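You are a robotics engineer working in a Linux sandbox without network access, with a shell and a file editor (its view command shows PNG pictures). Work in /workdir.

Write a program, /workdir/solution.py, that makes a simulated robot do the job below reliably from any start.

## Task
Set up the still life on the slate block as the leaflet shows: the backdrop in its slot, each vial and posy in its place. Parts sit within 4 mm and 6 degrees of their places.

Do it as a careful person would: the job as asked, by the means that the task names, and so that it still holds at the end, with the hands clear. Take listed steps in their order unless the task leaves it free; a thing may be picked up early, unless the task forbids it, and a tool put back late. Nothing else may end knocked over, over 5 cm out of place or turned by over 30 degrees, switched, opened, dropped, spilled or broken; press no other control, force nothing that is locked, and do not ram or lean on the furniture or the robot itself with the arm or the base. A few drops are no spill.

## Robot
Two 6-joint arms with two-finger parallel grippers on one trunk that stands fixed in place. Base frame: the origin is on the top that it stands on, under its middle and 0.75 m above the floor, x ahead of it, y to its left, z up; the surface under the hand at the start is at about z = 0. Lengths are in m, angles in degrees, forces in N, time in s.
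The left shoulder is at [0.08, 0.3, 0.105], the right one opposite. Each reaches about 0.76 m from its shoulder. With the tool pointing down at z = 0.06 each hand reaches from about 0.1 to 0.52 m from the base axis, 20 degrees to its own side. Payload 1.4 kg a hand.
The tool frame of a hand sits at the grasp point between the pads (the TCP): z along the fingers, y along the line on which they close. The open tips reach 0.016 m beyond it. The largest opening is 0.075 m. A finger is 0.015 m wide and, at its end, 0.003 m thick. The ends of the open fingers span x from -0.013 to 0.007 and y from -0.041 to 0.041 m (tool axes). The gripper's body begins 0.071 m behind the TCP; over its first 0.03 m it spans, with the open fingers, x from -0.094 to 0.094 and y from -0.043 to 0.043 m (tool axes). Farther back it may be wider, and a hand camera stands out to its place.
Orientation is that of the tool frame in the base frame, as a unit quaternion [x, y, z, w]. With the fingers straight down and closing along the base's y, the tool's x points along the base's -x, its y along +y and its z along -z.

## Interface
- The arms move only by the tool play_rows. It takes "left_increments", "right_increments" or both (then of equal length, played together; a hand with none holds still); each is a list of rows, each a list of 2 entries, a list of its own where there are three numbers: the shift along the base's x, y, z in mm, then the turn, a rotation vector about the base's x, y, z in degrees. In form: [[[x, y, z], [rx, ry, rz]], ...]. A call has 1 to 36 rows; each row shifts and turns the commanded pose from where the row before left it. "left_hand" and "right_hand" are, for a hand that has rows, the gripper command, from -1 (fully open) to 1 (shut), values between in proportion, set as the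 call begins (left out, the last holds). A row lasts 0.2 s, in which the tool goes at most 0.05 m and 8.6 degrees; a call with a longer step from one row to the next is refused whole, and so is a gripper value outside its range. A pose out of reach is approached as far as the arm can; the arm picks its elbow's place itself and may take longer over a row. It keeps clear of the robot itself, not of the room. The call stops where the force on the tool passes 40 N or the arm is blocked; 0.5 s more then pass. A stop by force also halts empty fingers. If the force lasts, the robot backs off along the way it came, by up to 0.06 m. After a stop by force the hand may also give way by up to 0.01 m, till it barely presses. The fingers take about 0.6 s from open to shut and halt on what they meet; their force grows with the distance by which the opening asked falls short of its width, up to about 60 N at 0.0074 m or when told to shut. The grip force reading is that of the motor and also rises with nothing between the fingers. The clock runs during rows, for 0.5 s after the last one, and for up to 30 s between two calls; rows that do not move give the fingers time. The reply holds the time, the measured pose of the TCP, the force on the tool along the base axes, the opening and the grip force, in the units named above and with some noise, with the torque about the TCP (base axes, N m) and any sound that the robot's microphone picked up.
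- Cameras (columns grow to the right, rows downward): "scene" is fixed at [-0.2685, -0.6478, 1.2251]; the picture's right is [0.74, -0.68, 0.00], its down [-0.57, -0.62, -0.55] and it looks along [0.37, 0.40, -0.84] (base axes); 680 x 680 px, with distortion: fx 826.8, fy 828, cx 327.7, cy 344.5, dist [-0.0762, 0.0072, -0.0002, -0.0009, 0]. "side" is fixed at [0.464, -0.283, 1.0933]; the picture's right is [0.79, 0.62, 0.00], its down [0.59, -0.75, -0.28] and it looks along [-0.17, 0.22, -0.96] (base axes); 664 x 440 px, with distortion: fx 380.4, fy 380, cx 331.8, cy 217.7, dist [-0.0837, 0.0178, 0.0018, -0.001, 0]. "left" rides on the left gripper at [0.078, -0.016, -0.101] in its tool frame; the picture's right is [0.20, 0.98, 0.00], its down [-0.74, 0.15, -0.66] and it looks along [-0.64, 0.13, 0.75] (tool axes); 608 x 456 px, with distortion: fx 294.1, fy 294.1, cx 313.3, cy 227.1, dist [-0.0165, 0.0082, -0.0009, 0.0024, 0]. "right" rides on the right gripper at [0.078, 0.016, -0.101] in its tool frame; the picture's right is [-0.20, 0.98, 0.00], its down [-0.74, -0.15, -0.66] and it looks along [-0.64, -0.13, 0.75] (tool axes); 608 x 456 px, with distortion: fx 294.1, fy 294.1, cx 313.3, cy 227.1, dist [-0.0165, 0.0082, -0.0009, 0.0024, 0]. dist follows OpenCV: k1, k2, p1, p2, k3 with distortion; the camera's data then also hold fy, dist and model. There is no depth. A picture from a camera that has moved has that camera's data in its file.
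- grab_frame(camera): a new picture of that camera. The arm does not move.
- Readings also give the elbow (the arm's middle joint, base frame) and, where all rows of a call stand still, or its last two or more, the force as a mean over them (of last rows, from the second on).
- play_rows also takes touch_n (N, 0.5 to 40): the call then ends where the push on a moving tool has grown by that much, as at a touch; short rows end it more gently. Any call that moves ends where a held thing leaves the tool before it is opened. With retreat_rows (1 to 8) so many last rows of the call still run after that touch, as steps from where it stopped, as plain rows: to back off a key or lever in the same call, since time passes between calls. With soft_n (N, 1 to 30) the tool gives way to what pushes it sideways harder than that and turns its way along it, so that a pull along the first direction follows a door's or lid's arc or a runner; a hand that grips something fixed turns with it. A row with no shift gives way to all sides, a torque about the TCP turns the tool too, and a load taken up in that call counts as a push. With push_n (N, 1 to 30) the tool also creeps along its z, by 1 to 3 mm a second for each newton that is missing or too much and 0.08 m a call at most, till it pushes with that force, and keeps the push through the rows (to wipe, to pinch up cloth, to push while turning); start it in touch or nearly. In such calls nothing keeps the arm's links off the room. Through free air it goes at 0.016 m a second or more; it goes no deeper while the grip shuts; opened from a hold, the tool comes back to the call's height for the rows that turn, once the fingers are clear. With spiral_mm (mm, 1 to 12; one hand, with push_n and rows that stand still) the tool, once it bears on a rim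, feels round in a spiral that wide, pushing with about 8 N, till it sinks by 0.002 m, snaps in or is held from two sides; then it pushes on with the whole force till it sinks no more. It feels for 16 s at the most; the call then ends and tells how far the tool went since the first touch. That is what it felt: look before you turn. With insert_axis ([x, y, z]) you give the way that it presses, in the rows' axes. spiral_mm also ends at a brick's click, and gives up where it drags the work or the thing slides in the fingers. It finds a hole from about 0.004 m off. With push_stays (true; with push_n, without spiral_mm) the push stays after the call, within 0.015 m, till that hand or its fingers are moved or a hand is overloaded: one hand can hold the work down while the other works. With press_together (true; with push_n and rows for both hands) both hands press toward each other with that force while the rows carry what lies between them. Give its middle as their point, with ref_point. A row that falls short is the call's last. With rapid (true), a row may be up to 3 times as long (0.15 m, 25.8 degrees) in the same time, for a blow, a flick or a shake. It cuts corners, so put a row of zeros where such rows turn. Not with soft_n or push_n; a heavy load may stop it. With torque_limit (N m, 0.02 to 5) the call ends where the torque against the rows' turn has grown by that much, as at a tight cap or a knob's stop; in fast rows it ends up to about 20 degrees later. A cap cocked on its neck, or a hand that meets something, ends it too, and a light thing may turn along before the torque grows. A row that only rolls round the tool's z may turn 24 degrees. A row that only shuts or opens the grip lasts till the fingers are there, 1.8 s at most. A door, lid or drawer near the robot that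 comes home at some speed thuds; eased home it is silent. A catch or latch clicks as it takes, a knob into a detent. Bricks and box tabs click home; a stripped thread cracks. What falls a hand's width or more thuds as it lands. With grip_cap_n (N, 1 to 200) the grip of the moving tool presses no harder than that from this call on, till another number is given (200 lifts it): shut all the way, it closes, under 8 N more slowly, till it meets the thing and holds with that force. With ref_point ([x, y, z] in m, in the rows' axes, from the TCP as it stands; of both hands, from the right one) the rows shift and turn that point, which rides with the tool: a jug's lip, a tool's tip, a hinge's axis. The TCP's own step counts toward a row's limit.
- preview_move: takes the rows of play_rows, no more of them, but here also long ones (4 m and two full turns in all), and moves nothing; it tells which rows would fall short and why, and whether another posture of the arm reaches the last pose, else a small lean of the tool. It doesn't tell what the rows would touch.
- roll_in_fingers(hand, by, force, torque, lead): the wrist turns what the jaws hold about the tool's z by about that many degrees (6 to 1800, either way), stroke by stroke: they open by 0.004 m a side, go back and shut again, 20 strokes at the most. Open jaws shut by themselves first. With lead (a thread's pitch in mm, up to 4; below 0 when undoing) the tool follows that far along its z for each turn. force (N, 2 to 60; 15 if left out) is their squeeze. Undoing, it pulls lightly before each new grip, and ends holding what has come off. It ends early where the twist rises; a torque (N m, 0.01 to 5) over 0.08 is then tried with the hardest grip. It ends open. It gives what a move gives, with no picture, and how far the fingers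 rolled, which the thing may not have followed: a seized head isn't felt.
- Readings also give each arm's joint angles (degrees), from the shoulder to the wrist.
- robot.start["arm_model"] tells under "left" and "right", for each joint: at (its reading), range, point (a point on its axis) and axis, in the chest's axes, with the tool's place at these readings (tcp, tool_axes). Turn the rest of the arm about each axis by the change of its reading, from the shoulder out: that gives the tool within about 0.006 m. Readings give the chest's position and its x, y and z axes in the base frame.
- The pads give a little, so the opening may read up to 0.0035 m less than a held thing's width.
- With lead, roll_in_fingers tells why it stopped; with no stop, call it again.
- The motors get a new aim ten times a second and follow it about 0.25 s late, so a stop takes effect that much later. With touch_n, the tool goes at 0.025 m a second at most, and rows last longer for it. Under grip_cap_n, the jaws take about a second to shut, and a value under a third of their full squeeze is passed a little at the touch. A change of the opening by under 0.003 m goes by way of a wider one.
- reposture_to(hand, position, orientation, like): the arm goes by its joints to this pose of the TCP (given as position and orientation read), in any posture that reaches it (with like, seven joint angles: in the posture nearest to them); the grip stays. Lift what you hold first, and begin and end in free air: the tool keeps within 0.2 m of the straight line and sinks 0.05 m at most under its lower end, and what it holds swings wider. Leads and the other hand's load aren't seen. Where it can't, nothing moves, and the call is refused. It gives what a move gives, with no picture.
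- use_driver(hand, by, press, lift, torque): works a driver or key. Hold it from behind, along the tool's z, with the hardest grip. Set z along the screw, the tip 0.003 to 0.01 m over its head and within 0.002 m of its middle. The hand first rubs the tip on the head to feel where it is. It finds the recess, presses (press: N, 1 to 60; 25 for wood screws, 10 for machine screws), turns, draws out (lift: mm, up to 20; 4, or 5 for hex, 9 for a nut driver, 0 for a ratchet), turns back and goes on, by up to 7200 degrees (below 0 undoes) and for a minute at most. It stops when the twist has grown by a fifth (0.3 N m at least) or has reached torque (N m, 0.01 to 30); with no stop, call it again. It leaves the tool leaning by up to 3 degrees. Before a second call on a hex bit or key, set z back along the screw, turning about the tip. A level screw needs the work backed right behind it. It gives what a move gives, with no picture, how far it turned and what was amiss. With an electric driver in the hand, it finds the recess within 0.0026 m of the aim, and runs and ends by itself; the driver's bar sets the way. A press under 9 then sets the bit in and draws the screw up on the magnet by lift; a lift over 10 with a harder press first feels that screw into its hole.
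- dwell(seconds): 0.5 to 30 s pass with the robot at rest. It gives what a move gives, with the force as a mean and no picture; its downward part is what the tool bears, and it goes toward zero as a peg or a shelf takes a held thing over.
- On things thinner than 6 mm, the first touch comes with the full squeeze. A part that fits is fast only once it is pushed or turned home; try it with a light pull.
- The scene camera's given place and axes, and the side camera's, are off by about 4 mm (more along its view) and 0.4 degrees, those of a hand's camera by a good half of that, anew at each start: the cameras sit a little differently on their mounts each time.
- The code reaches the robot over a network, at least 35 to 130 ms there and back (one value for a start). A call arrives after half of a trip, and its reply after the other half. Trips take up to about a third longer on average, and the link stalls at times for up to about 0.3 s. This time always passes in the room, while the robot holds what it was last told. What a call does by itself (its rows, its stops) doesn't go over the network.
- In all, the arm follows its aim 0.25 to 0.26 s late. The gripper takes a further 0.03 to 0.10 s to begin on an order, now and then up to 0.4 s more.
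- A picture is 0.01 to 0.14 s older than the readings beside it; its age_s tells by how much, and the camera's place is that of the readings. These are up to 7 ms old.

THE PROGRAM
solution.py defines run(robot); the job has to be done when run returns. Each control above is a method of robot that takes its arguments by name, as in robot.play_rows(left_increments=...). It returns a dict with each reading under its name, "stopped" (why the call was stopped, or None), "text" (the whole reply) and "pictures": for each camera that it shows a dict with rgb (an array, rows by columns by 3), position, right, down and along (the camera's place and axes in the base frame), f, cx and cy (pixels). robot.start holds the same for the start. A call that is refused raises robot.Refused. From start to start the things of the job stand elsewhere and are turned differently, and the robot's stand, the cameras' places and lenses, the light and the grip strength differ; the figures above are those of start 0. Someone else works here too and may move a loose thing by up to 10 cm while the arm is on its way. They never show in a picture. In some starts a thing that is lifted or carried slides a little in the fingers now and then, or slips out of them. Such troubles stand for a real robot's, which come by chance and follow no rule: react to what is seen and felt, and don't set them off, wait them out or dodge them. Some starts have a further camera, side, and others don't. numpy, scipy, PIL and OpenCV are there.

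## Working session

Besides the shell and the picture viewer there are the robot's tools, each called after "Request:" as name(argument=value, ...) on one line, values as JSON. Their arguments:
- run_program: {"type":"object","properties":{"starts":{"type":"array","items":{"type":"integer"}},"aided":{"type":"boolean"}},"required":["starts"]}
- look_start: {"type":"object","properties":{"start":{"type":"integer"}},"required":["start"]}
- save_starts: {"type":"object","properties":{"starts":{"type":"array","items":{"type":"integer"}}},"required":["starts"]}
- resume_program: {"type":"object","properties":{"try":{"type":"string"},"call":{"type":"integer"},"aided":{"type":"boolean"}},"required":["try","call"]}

Start 0 reads:
clock: 0.0
left_position: [0.3983, 0.2947, 0.1086]
left_orientation: [-0.003, 1.0, -0.005, -0.005]
left_contact_force: [-0.6, 0.6, 0.2]
left_ft_torque: [0.01, 0.0, -0.02]
left_width: 0.075
left_grasp_force: 0.1
left_joint angles: [0.5, 25.2, 0.0, 77.5, 77.9, 89.4, 0.8]
left_elbow: [0.193, 0.299, 0.344]
right_position: [0.398, -0.2945, 0.1221]
right_orientation: [0.003, 1.0, 0.006, -0.01]
right_contact_force: [-0.2, -0.8, -0.7]
right_ft_torque: [0.02, -0.03, -0.01]
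right_width: 0.075
right_grasp_force: 0.1
right_joint angles: [0.5, 25.9, 0.0, 73.6, 81.7, 89.2, 0.7]
right_elbow: [0.195, -0.299, 0.343]
chest position: [-0.0001, 0.0002, 0.1049]
chest axes: [[1.0, 0.0, 0.0], [0.0, 1.0, 0.0], [0.0, 0.0, 1.0]]
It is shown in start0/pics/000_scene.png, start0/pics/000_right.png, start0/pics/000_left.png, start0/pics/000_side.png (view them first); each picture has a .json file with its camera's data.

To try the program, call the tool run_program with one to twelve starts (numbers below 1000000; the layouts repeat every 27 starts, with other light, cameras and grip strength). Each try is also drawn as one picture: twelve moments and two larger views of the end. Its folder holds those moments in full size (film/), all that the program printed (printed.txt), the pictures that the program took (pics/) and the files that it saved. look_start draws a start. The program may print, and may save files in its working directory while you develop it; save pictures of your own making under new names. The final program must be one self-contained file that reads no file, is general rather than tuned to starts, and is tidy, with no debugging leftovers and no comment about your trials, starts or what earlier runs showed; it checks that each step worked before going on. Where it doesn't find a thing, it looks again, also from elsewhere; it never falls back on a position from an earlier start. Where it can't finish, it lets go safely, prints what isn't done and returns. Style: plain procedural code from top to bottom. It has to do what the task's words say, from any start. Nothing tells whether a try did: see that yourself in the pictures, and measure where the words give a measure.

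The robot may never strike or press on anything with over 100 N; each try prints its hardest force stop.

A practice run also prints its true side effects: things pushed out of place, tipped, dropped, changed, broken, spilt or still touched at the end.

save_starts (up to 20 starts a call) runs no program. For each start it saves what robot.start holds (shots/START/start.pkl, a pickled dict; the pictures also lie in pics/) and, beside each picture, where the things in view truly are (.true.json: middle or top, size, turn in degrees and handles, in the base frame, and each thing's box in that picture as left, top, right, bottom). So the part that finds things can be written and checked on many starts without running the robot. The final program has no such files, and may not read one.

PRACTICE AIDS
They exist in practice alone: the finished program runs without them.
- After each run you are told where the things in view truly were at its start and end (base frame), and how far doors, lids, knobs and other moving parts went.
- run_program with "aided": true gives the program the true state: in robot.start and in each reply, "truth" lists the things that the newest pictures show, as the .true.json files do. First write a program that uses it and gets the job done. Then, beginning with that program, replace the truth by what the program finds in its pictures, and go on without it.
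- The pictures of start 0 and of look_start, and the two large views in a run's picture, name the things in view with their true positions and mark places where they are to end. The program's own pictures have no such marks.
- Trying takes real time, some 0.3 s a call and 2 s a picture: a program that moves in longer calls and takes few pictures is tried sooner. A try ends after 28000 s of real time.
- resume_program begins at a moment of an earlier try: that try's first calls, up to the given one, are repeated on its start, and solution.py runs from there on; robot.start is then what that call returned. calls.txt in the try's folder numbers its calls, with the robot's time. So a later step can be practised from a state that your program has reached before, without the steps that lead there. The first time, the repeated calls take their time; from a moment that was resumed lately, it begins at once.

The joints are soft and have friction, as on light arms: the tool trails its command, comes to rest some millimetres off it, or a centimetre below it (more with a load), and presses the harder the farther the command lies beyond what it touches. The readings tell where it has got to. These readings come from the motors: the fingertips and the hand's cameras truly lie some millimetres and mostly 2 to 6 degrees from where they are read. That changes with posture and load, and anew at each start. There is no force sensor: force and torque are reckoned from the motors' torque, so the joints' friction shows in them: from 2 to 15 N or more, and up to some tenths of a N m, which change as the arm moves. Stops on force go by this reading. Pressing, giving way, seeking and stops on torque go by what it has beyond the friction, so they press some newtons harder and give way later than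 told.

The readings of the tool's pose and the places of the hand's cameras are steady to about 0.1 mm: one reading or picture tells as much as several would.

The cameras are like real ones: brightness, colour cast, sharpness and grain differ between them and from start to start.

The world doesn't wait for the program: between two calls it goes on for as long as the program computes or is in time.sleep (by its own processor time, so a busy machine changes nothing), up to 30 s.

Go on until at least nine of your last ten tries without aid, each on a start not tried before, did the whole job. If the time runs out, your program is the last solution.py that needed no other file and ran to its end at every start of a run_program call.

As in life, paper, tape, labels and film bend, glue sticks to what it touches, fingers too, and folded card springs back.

```bash
cd /workdir; ls -laR . | head -50; cat start0/pics/*.json; nproc; free -g
```

```text
.:
total 16
drwxr-xr-x  4 agent agent 4096 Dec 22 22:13 .
drwxr-xr-x 22 root  root  4096 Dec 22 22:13 ..
drwxr-xr-x  2 agent agent 4096 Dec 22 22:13 pics
drwxr-xr-x  3 agent agent 4096 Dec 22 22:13 start0

./pics:
total 8
drwxr-xr-x 2 agent agent 4096 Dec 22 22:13 .
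drwxr-xr-x 4 agent agent 4096 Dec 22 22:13 ..

./start0:
total 12
drwxr-xr-x 3 agent agent 4096 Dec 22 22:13 .
drwxr-xr-x 4 agent agent 4096 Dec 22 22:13 ..
drwxr-xr-x 2 agent agent 4096 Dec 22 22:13 pics

./start0/pics:
total 1796
drwxr-xr-x 2 agent agent   4096 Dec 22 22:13 .
drwxr-xr-x 3 agent agent   4096 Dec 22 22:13 ..
-rw-r--r-- 1 agent agent    276 Jan  1  1970 000_left.json
-rw-r--r-- 1 agent agent 370921 Jan  1  1970 000_left.png
-rw-r--r-- 1 agent agent    276 Jan  1  1970 000_right.json
-rw-r--r-- 1 agent agent 329702 Jan  1  1970 000_right.png
-rw-r--r-- 1 agent agent    278 Jan  1  1970 000_scene.json
-rw-r--r-- 1 agent agent 661526 Jan  1  1970 000_scene.png
-rw-r--r-- 1 agent agent    272 Jan  1  1970 000_side.json
-rw-r--r-- 1 agent agent 444609 Jan  1  1970 000_side.png
{"position": [0.322, 0.2793, 0.2106], "right": [-0.2072, 0.9783, -0.0071], "down": [0.7459, 0.1628, 0.6459], "along": [0.633, 0.1286, -0.7634], "f": 294.1, "cx": 313.3, "cy": 227.1, "fy": 294.1, "dist": [-0.0165, 0.0082, -0.0009, 0.0024, 0], "model": "radial", "age_s": 0.034}{"position": [0.3225, -0.2794, 0.225], "right": [0.209, 0.9779, 0.0088], "down": [0.7521, -0.1665, 0.6376], "along": [0.625, -0.1267, -0.7703], "f": 294.1, "cx": 313.3, "cy": 227.1, "fy": 294.1, "dist": [-0.0165, 0.0082, -0.0009, 0.0024, 0], "model": "radial", "age_s": 0.045}{"position": [-0.2685, -0.6478, 1.2251], "right": [0.7356, -0.6774, 0.0], "down": [-0.5673, -0.616, -0.5465], "along": [0.3702, 0.402, -0.8374], "f": 826.8, "cx": 327.7, "cy": 344.5, "fy": 828.0, "dist": [-0.0762, 0.0072, -0.0002, -0.0009, 0], "model": "radial", "age_s": 0.022}{"position": [0.464, -0.283, 1.0933], "right": [0.7854, 0.619, 0.0], "down": [0.5945, -0.7542, -0.2789], "along": [-0.1726, 0.219, -0.9603], "f": 380.4, "cx": 331.8, "cy":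 217.7, "fy": 380.0, "dist": [-0.0837, 0.0178, 0.0018, -0.001, 0], "model": "radial", "age_s": 0.045}2
               total        used        free      shared  buff/cache   available
Mem:               3           0           3           0           0           3
Swap:              0           0           0
```

View /workdir/start0/pics/000_scene.png

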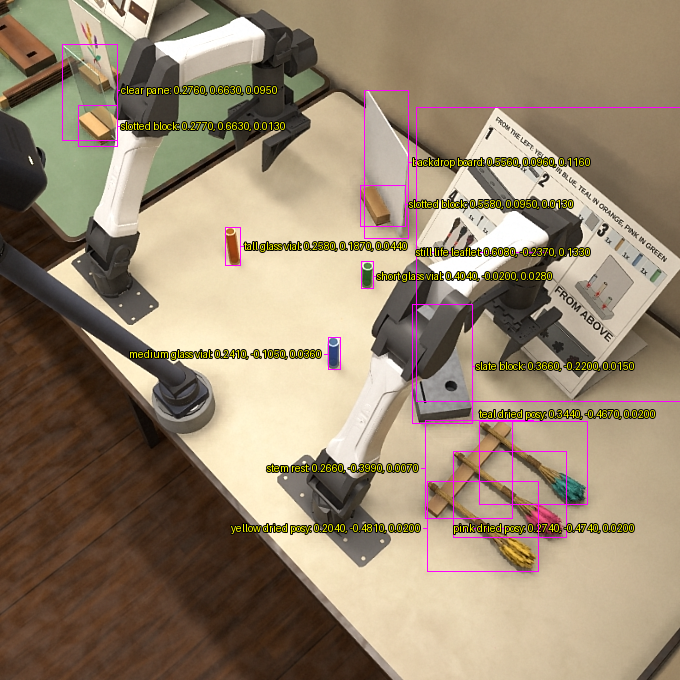

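View /workdir/start0/pics/000_right.png

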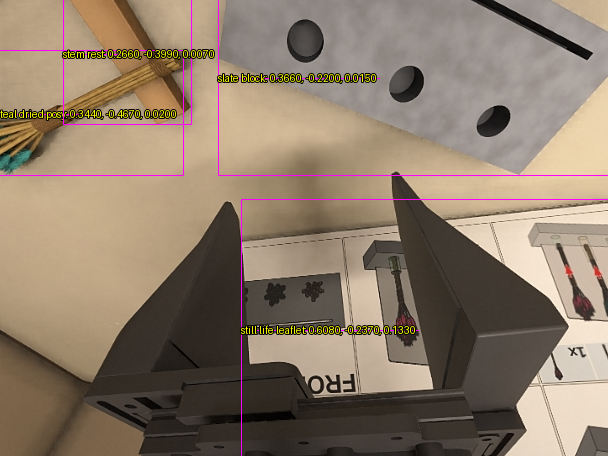

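View /workdir/start0/pics/000_left.png

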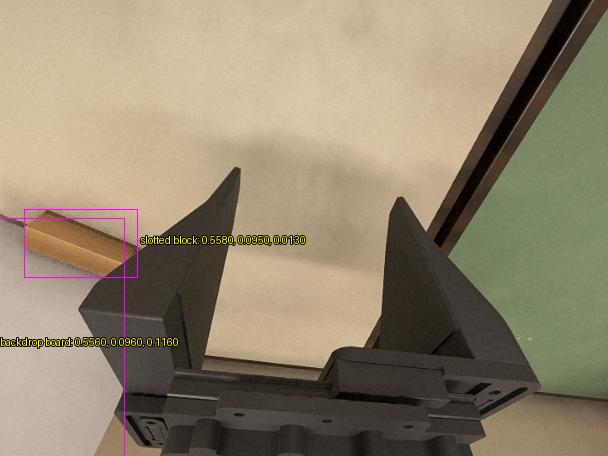

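View /workdir/start0/pics/000_side.png

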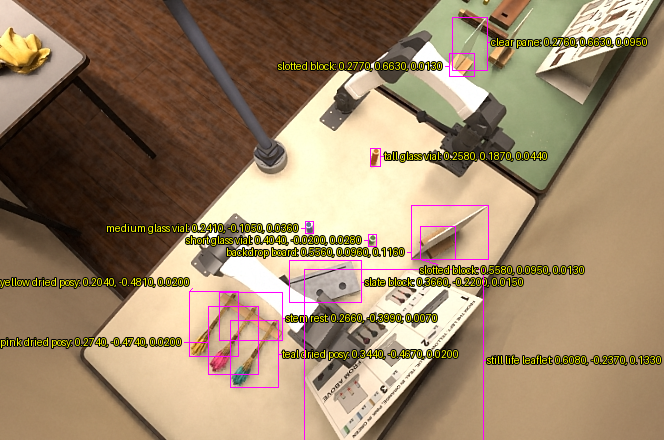

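Request:
save_starts(starts=[0,1,2,3,4,5,6,7,8,9,10,11,12,13,14,15,16,17,18,19])

```text
shots/0: start.pkl, pics/000_scene.true.json, pics/000_right.true.json, pics/000_left.true.json, pics/000_side.true.json
shots/1: start.pkl, pics/000_scene.true.json, pics/000_right.true.json, pics/000_left.true.json, pics/000_side.true.json
shots/2: start.pkl, pics/000_scene.true.json, pics/000_right.true.json, pics/000_left.true.json, pics/000_side.true.json
shots/3: start.pkl, pics/000_scene.true.json, pics/000_right.true.json, pics/000_left.true.json, pics/000_side.true.json
shots/4: start.pkl, pics/000_scene.true.json, pics/000_right.true.json, pics/000_left.true.json, pics/000_side.true.json
shots/5: start.pkl, pics/000_scene.true.json, pics/000_right.true.json, pics/000_left.true.json, pics/000_side.true.json
shots/6: start.pkl, pics/000_scene.true.json, pics/000_right.true.json, pics/000_left.true.json, pics/000_side.true.json
shots/7: start.pkl, pics/000_scene.true.json, pics/000_right.true.json, pics/000_left.true.json, pics/000_side.true.json
shots/8: start.pkl, pics/000_scene.true.json, pics/000_right.true.json, pics/000_left.true.json, pics/000_side.true.json
shots/9: start.pkl, pics/000_scene.true.json, pics/000_right.true.json, pics/000_left.true.json, pics/000_side.true.json
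shots/10: start.pkl, pics/000_scene.true.json, pics/000_right.true.json, pics/000_left.true.json, pics/000_side.true.json
shots/11: start.pkl, pics/000_scene.true.json, pics/000_right.true.json, pics/000_left.true.json, pics/000_side.true.json
shots/12: start.pkl, pics/000_scene.true.json, pics/000_right.true.json, pics/000_left.true.json, pics/000_side.true.json
shots/13: start.pkl, pics/000_scene.true.json, pics/000_right.true.json, pics/000_left.true.json, pics/000_side.true.json
shots/14: start.pkl, pics/000_scene.true.json, pics/000_right.true.json, pics/000_left.true.json, pics/000_side.true.json
shots/15: start.pkl, pics/000_scene.true.json, pics/000_right.true.json, pics/000_left.true.json, pics/000_side.true.json
shots/16: start.pkl, pics/000_scene.true.json, pics/000_right.true.json, pics/000_left.true.json, pics/000_side.true.json
shots/17: start.pkl, pics/000_scene.true.json, pics/000_right.true.json, pics/000_left.true.json, pics/000_side.true.json
shots/18: start.pkl, pics/000_scene.true.json, pics/000_right.true.json, pics/000_left.true.json, pics/000_side.true.json
shots/19: start.pkl, pics/000_scene.true.json, pics/000_right.true.json, pics/000_left.true.json, pics/000_side.true.json
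```

```bash
cd /workdir; ls -R shots | head -40; cat shots/0/pics/*scene.true.json; python3 -c "
import sys, numpy, scipy, cv2, PIL; print(sys.version, numpy.__version__, scipy.__version__, cv2.__version__, PIL.__version__)"; pip list 2>/dev/null
```

```text
shots:
0
1
10
11
12
13
14
15
16
17
18
19
2
3
4
5
6
7
8
9

shots/0:
pics
start.pkl

shots/0/pics:
000_left.json
000_left.png
000_left.true.json
000_right.json
000_right.png
000_right.true.json
000_scene.json
000_scene.png
000_scene.true.json
000_side.json
000_side.png
000_side.true.json

{"time_s": 0.0, "things": [{"name": "slate block", "centre": [0.366, -0.22, 0.015], "size": [0.22, 0.086, 0.03], "yaw": 55.0, "tilt": 0, "foot_top_z": [0.0, 0.03], "box": [412, 304, 472, 423]}, {"name": "backdrop board", "centre": [0.556, 0.096, 0.116], "size": [0.18, 0.003, 0.22], "yaw": -111.0, "tilt": 1, "foot_top_z": [0.006, 0.226], "box": [364, 90, 408, 238]}, {"name": "short glass vial", "centre": [0.404, -0.02, 0.028], "size": [0.02, 0.02, 0.056], "yaw": -142.0, "tilt": 0, "foot_top_z": [0.0, 0.056], "box": [361, 261, 373, 288]}, {"name": "pink dried posy", "centre": [0.274, -0.474, 0.02], "size": [0.04, 0.04, 0.21], "yaw": -84.0, "tilt": 90, "foot_top_z": [0.0, 0.04], "box": [453, 451, 566, 537]}, {"name": "medium glass vial", "centre": [0.241, -0.105, 0.036], "size": [0.02, 0.02, 0.072], "yaw": -166.0, "tilt": 0, "foot_top_z": [0.0, 0.072], "box": [328, 337, 340, 369]}, {"name": "yellow dried posy", "centre": [0.204, -0.481, 0.02], "size": [0.04, 0.04, 0.21], "yaw": -84.0, "tilt": 90, "foot_top_z": [0.0, 0.04], "box": [427, 481, 538, 571]}, {"name": "tall glass vial", "centre": [0.258, 0.187, 0.044], "size": [0.02, 0.02, 0.088], "yaw": -65.0, "tilt": 0, "foot_top_z": [0.0, 0.088], "box": [225, 227, 240, 265]}, {"name": "teal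 dried posy", "centre": [0.344, -0.467, 0.02], "size": [0.04, 0.04, 0.21], "yaw": -84.0, "tilt": 90, "foot_top_z": [0.0, 0.04], "box": [479, 421, 587, 504]}, {"name": "stem rest", "centre": [0.266, -0.399, 0.007], "size": [0.024, 0.2, 0.014], "yaw": -84.0, "tilt": 0, "foot_top_z": [0.0, 0.015], "box": [425, 420, 512, 518]}, {"name": "still life leaflet", "centre": [0.608, -0.237, 0.133], "size": [0.42, 0.193, 0.265], "yaw": -97.0, "tilt": 0, "foot_top_z": [0.0, 0.265], "box": [416, 107, 685, 401]}, {"name": "slotted block", "centre": [0.558, 0.095, 0.013], "size": [0.08, 0.06, 0.026], "yaw": -111.0, "tilt": 0, "foot_top_z": [0.0, 0.026], "box": [360, 185, 405, 226]}, {"name": "clear pane", "centre": [0.276, 0.663, 0.095], "size": [0.127, 0.002, 0.178], "yaw": -90.0, "tilt": 1, "foot_top_z": [0.006, 0.184], "box": [62, 44, 117, 140]}, {"name": "slotted block", "centre": [0.277, 0.663, 0.013], "size": [0.08, 0.06, 0.026], "yaw": -90.0, "tilt": 0, "foot_top_z": [0.0, 0.026], "box": [78, 105, 117, 146]}]}3.13.15 (main, Aug  5 2026, 12:25:43) [GCC 15.3.0] 2.3.5 1.16.1 4.12.0 12.3.0
```

Request:
save_starts(starts=[20,21,22,23,24,25,26,27,28,29,30,31,32,33,34,35,36,37,38,39])

```text
shots/20: start.pkl, pics/000_scene.true.json, pics/000_right.true.json, pics/000_left.true.json, pics/000_side.true.json
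shots/21: start.pkl, pics/000_scene.true.json, pics/000_right.true.json, pics/000_left.true.json, pics/000_side.true.json
start 22: the simulator could not run this start; take another
shots/23: start.pkl, pics/000_scene.true.json, pics/000_right.true.json, pics/000_left.true.json, pics/000_side.true.json
shots/24: start.pkl, pics/000_scene.true.json, pics/000_right.true.json, pics/000_left.true.json, pics/000_side.true.json
shots/25: start.pkl, pics/000_scene.true.json, pics/000_right.true.json, pics/000_left.true.json, pics/000_side.true.json
shots/26: start.pkl, pics/000_scene.true.json, pics/000_right.true.json, pics/000_left.true.json, pics/000_side.true.json
shots/27: start.pkl, pics/000_scene.true.json, pics/000_right.true.json, pics/000_left.true.json, pics/000_side.true.json
shots/28: start.pkl, pics/000_scene.true.json, pics/000_right.true.json, pics/000_left.true.json, pics/000_side.true.json
shots/29: start.pkl, pics/000_scene.true.json, pics/000_right.true.json, pics/000_left.true.json, pics/000_side.true.json
shots/30: start.pkl, pics/000_scene.true.json, pics/000_right.true.json, pics/000_left.true.json, pics/000_side.true.json
shots/31: start.pkl, pics/000_scene.true.json, pics/000_right.true.json, pics/000_left.true.json, pics/000_side.true.json
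shots/32: start.pkl, pics/000_scene.true.json, pics/000_right.true.json, pics/000_left.true.json, pics/000_side.true.json
shots/33: start.pkl, pics/000_scene.true.json, pics/000_right.true.json, pics/000_left.true.json, pics/000_side.true.json
shots/34: start.pkl, pics/000_scene.true.json, pics/000_right.true.json, pics/000_left.true.json, pics/000_side.true.json
shots/35: start.pkl, pics/000_scene.true.json, pics/000_right.true.json, pics/000_left.true.json, pics/000_side.true.json
shots/36: start.pkl, pics/000_scene.true.json, pics/000_right.true.json, pics/000_left.true.json, pics/000_side.true.json
shots/37: start.pkl, pics/000_scene.true.json, pics/000_right.true.json, pics/000_left.true.json, pics/000_side.true.json
shots/38: start.pkl, pics/000_scene.true.json, pics/000_right.true.json, pics/000_left.true.json, pics/000_side.true.json
shots/39: start.pkl, pics/000_scene.true.json, pics/000_right.true.json, pics/000_left.true.json, pics/000_side.true.json
```

```bash
cd /workdir; mkdir -p tmp; cat > tools.py <<'EOF'
import pickle, json, numpy as np, cv2, glob, os
def load(s): return pickle.load(open(f'/workdir/shots/{s}/start.pkl','rb'))
def truth(s):
    out={}
    for f in glob.glob(f'/workdir/shots/{s}/pics/*.true.json'):
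        for t in json.load(open(f))['things']:
            out[(t['name'],tuple(t['centre']))]=t
    return list(out.values())
def mont(ims,cols,name,scale=1.0):
    h=max(i.shape[0] for i in ims); w=max(i.shape[1] for i in ims)
    rows=(len(ims)+cols-1)//cols
    M=np.zeros((rows*h,cols*w,3),np.uint8)
    for k,i in enumerate(ims):
        if i.ndim==2: i=np.dstack([i]*3)
        M[(k//cols)*h:(k//cols)*h+i.shape[0],(k%cols)*w:(k%cols)*w+i.shape[1]]=i
    if scale!=1: M=cv2.resize(M,None,fx=scale,fy=scale,interpolation=cv2.INTER_AREA if scale<1 else cv2.INTER_CUBIC)
    cv2.imwrite('/workdir/tmp/'+name,M[...,::-1])
EOF
python3 -c "
from tools import *
d=load(0)
for k,v in d.items():
    if k!='pictures': print(k,repr(v))
for s in range(28):
    d=load(s); print('--',s,list(d['pictures']), d['pictures']['scene']['position'], d['pictures']['scene']['rgb'].shape, d['pictures']['scene']['f'], d['pictures']['left']['f'],d['pictures']['left']['rgb'].shape, d['left_position'],d['right_position'])
    for t in sorted(truth(s),key=lambda t:t['name']): print('   ',t['name'],t['centre'],t['size'],t['yaw'],t['tilt'])
" > tmp/o.txt; head -120 tmp/o.txt
```

```text
stopped None
text 'clock: 0.0\nleft_position: [0.3983, 0.2947, 0.1086]\nleft_orientation: [-0.003, 1.0, -0.005, -0.005]\nleft_contact_force: [-0.6, 0.6, 0.2]\nleft_ft_torque: [0.01, 0.0, -0.02]\nleft_width: 0.075\nleft_grasp_force: 0.1\nleft_joint angles: [0.5, 25.2, 0.0, 77.5, 77.9, 89.4, 0.8]\nleft_elbow: [0.193, 0.299, 0.344]\nright_position: [0.398, -0.2945, 0.1221]\nright_orientation: [0.003, 1.0, 0.006, -0.01]\nright_contact_force: [-0.2, -0.8, -0.7]\nright_ft_torque: [0.02, -0.03, -0.01]\nright_width: 0.075\nright_grasp_force: 0.1\nright_joint angles: [0.5, 25.9, 0.0, 73.6, 81.7, 89.2, 0.7]\nright_elbow: [0.195, -0.299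, 0.343]\nchest position: [-0.0001, 0.0002, 0.1049]\nchest axes: [[1.0, 0.0, 0.0], [0.0, 1.0, 0.0], [0.0, 0.0, 1.0]]'
clock 0.0
left_position [0.3983, 0.2947, 0.1086]
left_orientation [-0.003, 1.0, -0.005, -0.005]
left_contact_force [-0.6, 0.6, 0.2]
left_ft_torque [0.01, 0.0, -0.02]
left_width 0.075
left_grasp_force 0.1
left_joint angles [0.5, 25.2, 0.0, 77.5, 77.9, 89.4, 0.8]
left_elbow [0.193, 0.299, 0.344]
right_position [0.398, -0.2945, 0.1221]
right_orientation [0.003, 1.0, 0.006, -0.01]
right_contact_force [-0.2, -0.8, -0.7]
right_ft_torque [0.02, -0.03, -0.01]
right_width 0.075
right_grasp_force 0.1
right_joint angles [0.5, 25.9, 0.0, 73.6, 81.7, 89.2, 0.7]
right_elbow [0.195, -0.299, 0.343]
chest position [-0.0001, 0.0002, 0.1049]
chest axes [[1.0, 0.0, 0.0], [0.0, 1.0, 0.0], [0.0, 0.0, 1.0]]
arm_model {'left': {'at': [0.5, 25.24, 0.0, 77.46, 77.88, 89.39, 0.8], 'range': [[-148.0, 173.0], [-88.0, 118.0], [0.0, 0.0], [2.0, 175.0], [-88.0, 88.0], [2.0, 178.0], [-118.0, 118.0]], 'point': [[0.06, 0.3, -0.0409], [0.08, 0.2998, 0.0], [0.08, 0.2998, 0.0], [0.1926, 0.2988, 0.2388], [0.4448, 0.2966, 0.2435], [0.4835, 0.2963, 0.1691], [0.4436, 0.2963, 0.1342]], 'axis': [[0.0, 0.0, -1.0], [0.0088, 1.0, 0.0], [0.0, 0.0, 0.0], [0.0088, 1.0, 0.0], [0.0088, 1.0, 0.0], [0.9999, -0.0088, -0.0103], [0.0104, 0.0106, 0.9999]], 'slides': [False, False, False, False, False, False, False], 'tcp': [0.3983, 0.2946, 0.0036], 'tool_axes': [[-0.9999, -0.0052, 0.0104], [-0.0053, 0.9999, -0.0105], [-0.0104, -0.0106, -0.9999]]}, 'right': {'at': [0.45, 25.88, 0.0, 73.6, 81.68, 89.25, 0.74], 'range': [[-148.0, 173.0], [-88.0, 118.0], [0.0, 0.0], [2.0, 175.0], [-88.0, 88.0], [2.0, 178.0], [-118.0, 118.0]], 'point': [[0.06, -0.3, -0.0409], [0.08, -0.2998, 0.0], [0.08, -0.2998, 0.0], [0.1952, -0.2989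, 0.2376], [0.4468, -0.2969, 0.2564], [0.4847, -0.2966, 0.1816], [0.4445, -0.2965, 0.1471]], 'axis': [[0.0, 0.0, 1.0], [-0.0079, 1.0, 0.0], [0.0, 0.0, 0.0], [-0.0079, 1.0, 0.0], [-0.0079, 1.0, 0.0], [-0.9998, -0.0079, 0.0204], [-0.0205, 0.013, -0.9997]], 'slides': [False, False, False, False, False, False, False], 'tcp': [0.3979, -0.2946, 0.017], 'tool_axes': [[-0.9998, 0.005, 0.0205], [0.0053, 0.9999, 0.0128], [-0.0205, 0.013, -0.9997]]}}
-- 0 ['scene', 'right', 'left', 'side'] [-0.2685 -0.6478  1.2251] (680, 680, 3) 826.8 294.1 (456, 608, 3) [0.3983, 0.2947, 0.1086] [0.398, -0.2945, 0.1221]
    backdrop board [0.556, 0.096, 0.116] [0.18, 0.003, 0.22] -111.0 1
    clear pane [0.276, 0.663, 0.095] [0.127, 0.002, 0.178] -90.0 1
    medium glass vial [0.241, -0.105, 0.036] [0.02, 0.02, 0.072] -166.0 0
    pink dried posy [0.274, -0.474, 0.02] [0.04, 0.04, 0.21] -84.0 90
    short glass vial [0.404, -0.02, 0.028] [0.02, 0.02, 0.056] -142.0 0
    slate block [0.366, -0.22, 0.015] [0.22, 0.086, 0.03] 55.0 0
    slotted block [0.558, 0.095, 0.013] [0.08, 0.06, 0.026] -111.0 0
    slotted block [0.277, 0.663, 0.013] [0.08, 0.06, 0.026] -90.0 0
    stem rest [0.266, -0.399, 0.007] [0.024, 0.2, 0.014] -84.0 0
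    still life leaflet [0.608, -0.237, 0.133] [0.42, 0.193, 0.265] -97.0 0
    tall glass vial [0.258, 0.187, 0.044] [0.02, 0.02, 0.088] -65.0 0
    teal dried posy [0.344, -0.467, 0.02] [0.04, 0.04, 0.21] -84.0 90
    yellow dried posy [0.204, -0.481, 0.02] [0.04, 0.04, 0.21] -84.0 90
-- 1 ['scene', 'right', 'left', 'side'] [0.0622 0.2925 0.9402] (680, 680, 3) 723.5 294.1 (456, 608, 3) [0.3093, 0.2943, 0.1803] [0.3975, -0.2945, 0.1218]
    backdrop board [0.245, 0.095, 0.116] [0.18, 0.003, 0.22] -44.0 1
    medium glass vial [0.138, -0.102, 0.036] [0.02, 0.02, 0.072] 17.0 0
    pink dried posy [0.475, -0.343, 0.02] [0.04, 0.04, 0.21] -36.0 90
    short glass vial [0.139, 0.039, 0.028] [0.02, 0.02, 0.056] -156.0 0
    slate block [0.304, -0.091, 0.015] [0.22, 0.086, 0.03] 145.0 0
    slotted block [0.247, 0.096, 0.013] [0.08, 0.06, 0.026] -44.0 0
    stem rest [0.415, -0.299, 0.007] [0.024, 0.2, 0.014] -36.0 0
    still life leaflet [0.502, 0.066, 0.133] [0.42, 0.193, 0.265] -46.0 0
    tall glass vial [0.178, 0.076, 0.044] [0.02, 0.02, 0.088] -46.0 0
    teal dried posy [0.517, -0.287, 0.02] [0.04, 0.04, 0.21] -36.0 90
    yellow dried posy [0.434, -0.399, 0.02] [0.04, 0.04, 0.21] -36.0 90
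-- 2 ['scene', 'right', 'left', 'side'] [-1.5417 -0.294   1.2948] (680, 680, 3) 864.8 294.1 (456, 608, 3) [0.2974, 0.241, 0.1167] [0.1985, -0.5215, 0.1225]
    backdrop board [0.286, 0.146, 0.116] [0.18, 0.003, 0.22] -12.0 1
    medium glass vial [0.36, -0.073, 0.036] [0.02, 0.02, 0.072] -41.0 0
    pink dried posy [0.489, -0.436, 0.02] [0.04, 0.04, 0.21] -14.0 90
    short glass vial [0.419, -0.075, 0.028] [0.02, 0.02, 0.056] -178.0 0
    slate block [0.196, -0.172, 0.015] [0.22, 0.086, 0.03] 116.0 0
    slotted block [0.286, 0.148, 0.013] [0.08, 0.06, 0.026] -12.0 0
    stem rest [0.416, -0.418, 0.007] [0.024, 0.2, 0.014] -14.0 0
    still life leaflet [0.56, -0.025, 0.133] [0.42, 0.193, 0.265] -44.0 0
    tall glass vial [0.099, 0.067, 0.044] [0.02, 0.02, 0.088] -41.0 0
    teal dried posy [0.506, -0.368, 0.02] [0.04, 0.04, 0.21] -14.0 90
    yellow dried posy [0.472, -0.504, 0.02] [0.04, 0.04, 0.21] -14.0 90
-- 3 ['scene', 'right', 'left', 'side'] [-0.8852  0.2381  1.238 ] (680, 680, 3) 864.8 294.1 (456, 608, 3) [0.2983, 0.2421, 0.1237] [0.1891, -0.5272, 0.1159]
    backdrop board [0.268, 0.134, 0.116] [0.18, 0.003, 0.22] -55.0 1
    medium glass vial [0.294, -0.061, 0.036] [0.02, 0.02, 0.072] -83.0 0
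    pink dried posy [0.549, -0.417, 0.02] [0.04, 0.04, 0.21] -63.0 90
    short glass vial [0.323, -0.288, 0.028] [0.02, 0.02, 0.056] 80.0 0
    slate block [0.436, -0.149, 0.015] [0.22, 0.086, 0.03] 5.0 0
    slotted block [0.27, 0.135, 0.013] [0.08, 0.06, 0.026] -55.0 0
    stem rest [0.515, -0.35, 0.007] [0.024, 0.2, 0.014] -63.0 0
    still life leaflet [0.582, 0.034, 0.133] [0.42, 0.193, 0.265] -45.0 0
    tall glass vial [0.18, 0.018, 0.044] [0.02, 0.02, 0.088] -47.0 0
    teal dried posy [0.611, -0.385, 0.02] [0.04, 0.04, 0.21] -63.0 90
    yellow dried posy [0.487, -0.448, 0.02] [0.04, 0.04, 0.21] -63.0 90
-- 4 ['scene', 'right', 'left', 'side'] [-0.0796  0.183   0.8384] (680, 680, 3) 631.3 294.1 (456, 608, 3) [0.3882, 0.2191, 0.134] [0.3975, -0.2943, 0.1225]
    backdrop board [0.284, 0.138, 0.116] [0.18, 0.003, 0.22] -26.0 1
    medium glass vial [0.151, -0.059, 0.036] [0.02, 0.02, 0.072] -121.0 0
    pink dried posy [0.472, -0.301, 0.02] [0.04, 0.04, 0.21] -32.0 90
    short glass vial [0.229, 0.071, 0.028] [0.02, 0.02, 0.056] 25.0 0
    slate block [0.32, -0.086, 0.015] [0.22, 0.086, 0.03] 56.0 0
    slotted block [0.285, 0.14, 0.013] [0.08, 0.06, 0.026] -26.0 0
    stem rest [0.408, -0.262, 0.007] [0.024, 0.2, 0.014] -32.0 0
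    still life leaflet [0.638, -0.068, 0.133] [0.42, 0.193, 0.265] -44.0 0
    tall glass vial [0.178, 0.06, 0.044] [0.02, 0.02, 0.088] -7.0 0
    teal dried posy [0.509, -0.241, 0.02] [0.04, 0.04, 0.21] -32.0 90
    yellow dried posy [0.435, -0.361, 0.02] [0.04, 0.04, 0.21] -32.0 90
-- 5 ['scene', 'right', 'left', 'side'] [ 0.4531 -0.6838  0.8984] (680, 680, 3) 607.3 294.1 (456, 608, 3) [0.2984, 0.2382, 0.1211] [0.2235, -0.5061, 0.1224]
    backdrop board [0.186, 0.076, 0.116] [0.18, 0.003, 0.22] -37.0 1
    medium glass vial [0.479, -0.195, 0.036] [0.02, 0.02, 0.072] -5.0 0
    pink dried posy [0.411, -0.429, 0.02] [0.04, 0.04, 0.21] -44.0 90
    short glass vial [0.332, 0.146, 0.028] [0.02, 0.02, 0.056] -71.0 0
    slate block [0.306, -0.131, 0.015] [0.22, 0.086, 0.03] -18.0 0
    slotted block [0.187, 0.078, 0.013] [0.08, 0.06, 0.026] -37.0 0
    stem rest [0.357, -0.377, 0.007] [0.024, 0.2, 0.014] -44.0 0
    still life leaflet [0.541, 0.001, 0.133] [0.42, 0.193, 0.265] -45.0 0
    tall glass vial [0.132, -0.011, 0.044] [0.02, 0.02, 0.088] -33.0 0
    teal dried posy [0.46, -0.379, 0.02] [0.04, 0.04, 0.21] -44.0 90
    yellow dried posy [0.362, -0.479, 0.02] [0.04, 0.04, 0.21] -44.0 90
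-- 6 ['scene', 'right', 'left', 'side'] [-1.5299  0.1375  1.2642] (680, 680, 3) 864.8 294.1 (456, 608, 3) [0.3096, 0.2948, 0.1801] [0.3974, -0.2946, 0.1218]
    backdrop board [0.294, 0.091, 0.116] [0.18, 0.003, 0.22] -48.0 1
    medium glass vial [0.19, -0.048, 0.036] [0.02, 0.02, 0.072] -70.0 0
    pink dried posy [0.62, -0.359, 0.02] [0.04, 0.04, 0.21] -28.0 90
    short glass vial [0.303, -0.097, 0.028] [0.02, 0.02, 0.056] -143.0 0
    slate block [0.335, -0.269, 0.015] [0.22, 0.086, 0.03] 39.0 0
    slotted block [0.296, 0.092, 0.013] [0.08, 0.06, 0.026] -48.0 0
    stem rest [0.555, -0.323, 0.007] [0.024, 0.2, 0.014] -28.0 0
    still life leaflet [0.512, 0.082, 0.133] [0.42, 0.193, 0.265] -45.0 0
    tall glass vial [0.238, 0.05, 0.044] [0.02, 0.02, 0.088] -34.0 0
    teal dried posy [0.654, -0.297, 0.02] [0.04, 0.04, 0.21] -28.0 90
    yellow dried posy [0.587, -0.42, 0.02] [0.04, 0.04, 0.21] -28.0 90
-- 7 ['scene', 'right', 'left', 'side'] [-0.5255 -0.078   0.6664] (680, 680, 3) 529.4 294.1 (456, 608, 3) [0.2995, 0.2428, 0.1322] [0.3987, -0.2945, 0.1224]
    backdrop board [0.221, 0.098, 0.116] [0.18, 0.003, 0.22] -67.0 1
    medium glass vial [0.329, -0.229, 0.036] [0.02, 0.02, 0.072] -12.0 0
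    pink dried posy [0.543, -0.274, 0.02] [0.04, 0.04, 0.21] -34.0 90
    short glass vial [0.385, -0.124, 0.028] [0.02, 0.02, 0.056] 90.0 0
    slate block [0.247, -0.383, 0.015] [0.22, 0.086, 0.03] 129.0 0
    slotted block [0.223, 0.099, 0.013] [0.08, 0.06, 0.026] -67.0 0
    stem rest [0.481, -0.233, 0.007] [0.024, 0.2, 0.014] -34.0 0
    still life leaflet [0.583, 0.021, 0.133] [0.42, 0.193, 0.265] -46.0 0
    tall glass vial [0.072, 0.08, 0.044] [0.02, 0.02, 0.088] -37.0 0
    teal dried posy [0.582, -0.216, 0.02] [0.04, 0.04, 0.21] -34.0 90
    yellow dried posy [0.504, -0.333, 0.02] [0.04, 0.04, 0.21] -34.0 90Traceback (most recent call last):
  File "<string>", line 7, in <module>
    d=load(s); print('--',s,list(d['pictures']), d['pictures']['scene']['position'], d['pictures']['scene']['rgb'].shape, d['pictures']['scene']['f'], d['pictures']['left']['f'],d['pictures']['left']['rgb'].shape, d['left_position'],d['right_position'])
  File "/workdir/tools.py", line 2, in load
    def load(s): return pickle.load(open(f'/workdir/shots/{s}/start.pkl','rb'))
                                    ~~~~^^^^^^^^^^^^^^^^^^^^^^^^^^^^^^^^^^^^^^
FileNotFoundError: [Errno 2] No such file or directory: '/workdir/shots/22/start.pkl'
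```

```bash
cd /workdir; python3 -c "
from tools import *
S=[s for s in range(28) if s!=22]
for k in range(3):
    ims=[]
    for s in S[k*9:k*9+9]:
        im=load(s)['pictures']['scene']['rgb'].copy()
        cv2.putText(im,str(s),(10,40),0,1.3,(255,0,0),3); ims.append(im)
    mont(ims,3,f'scene{k}.png',0.95)
"
```

```text
(no output)
```

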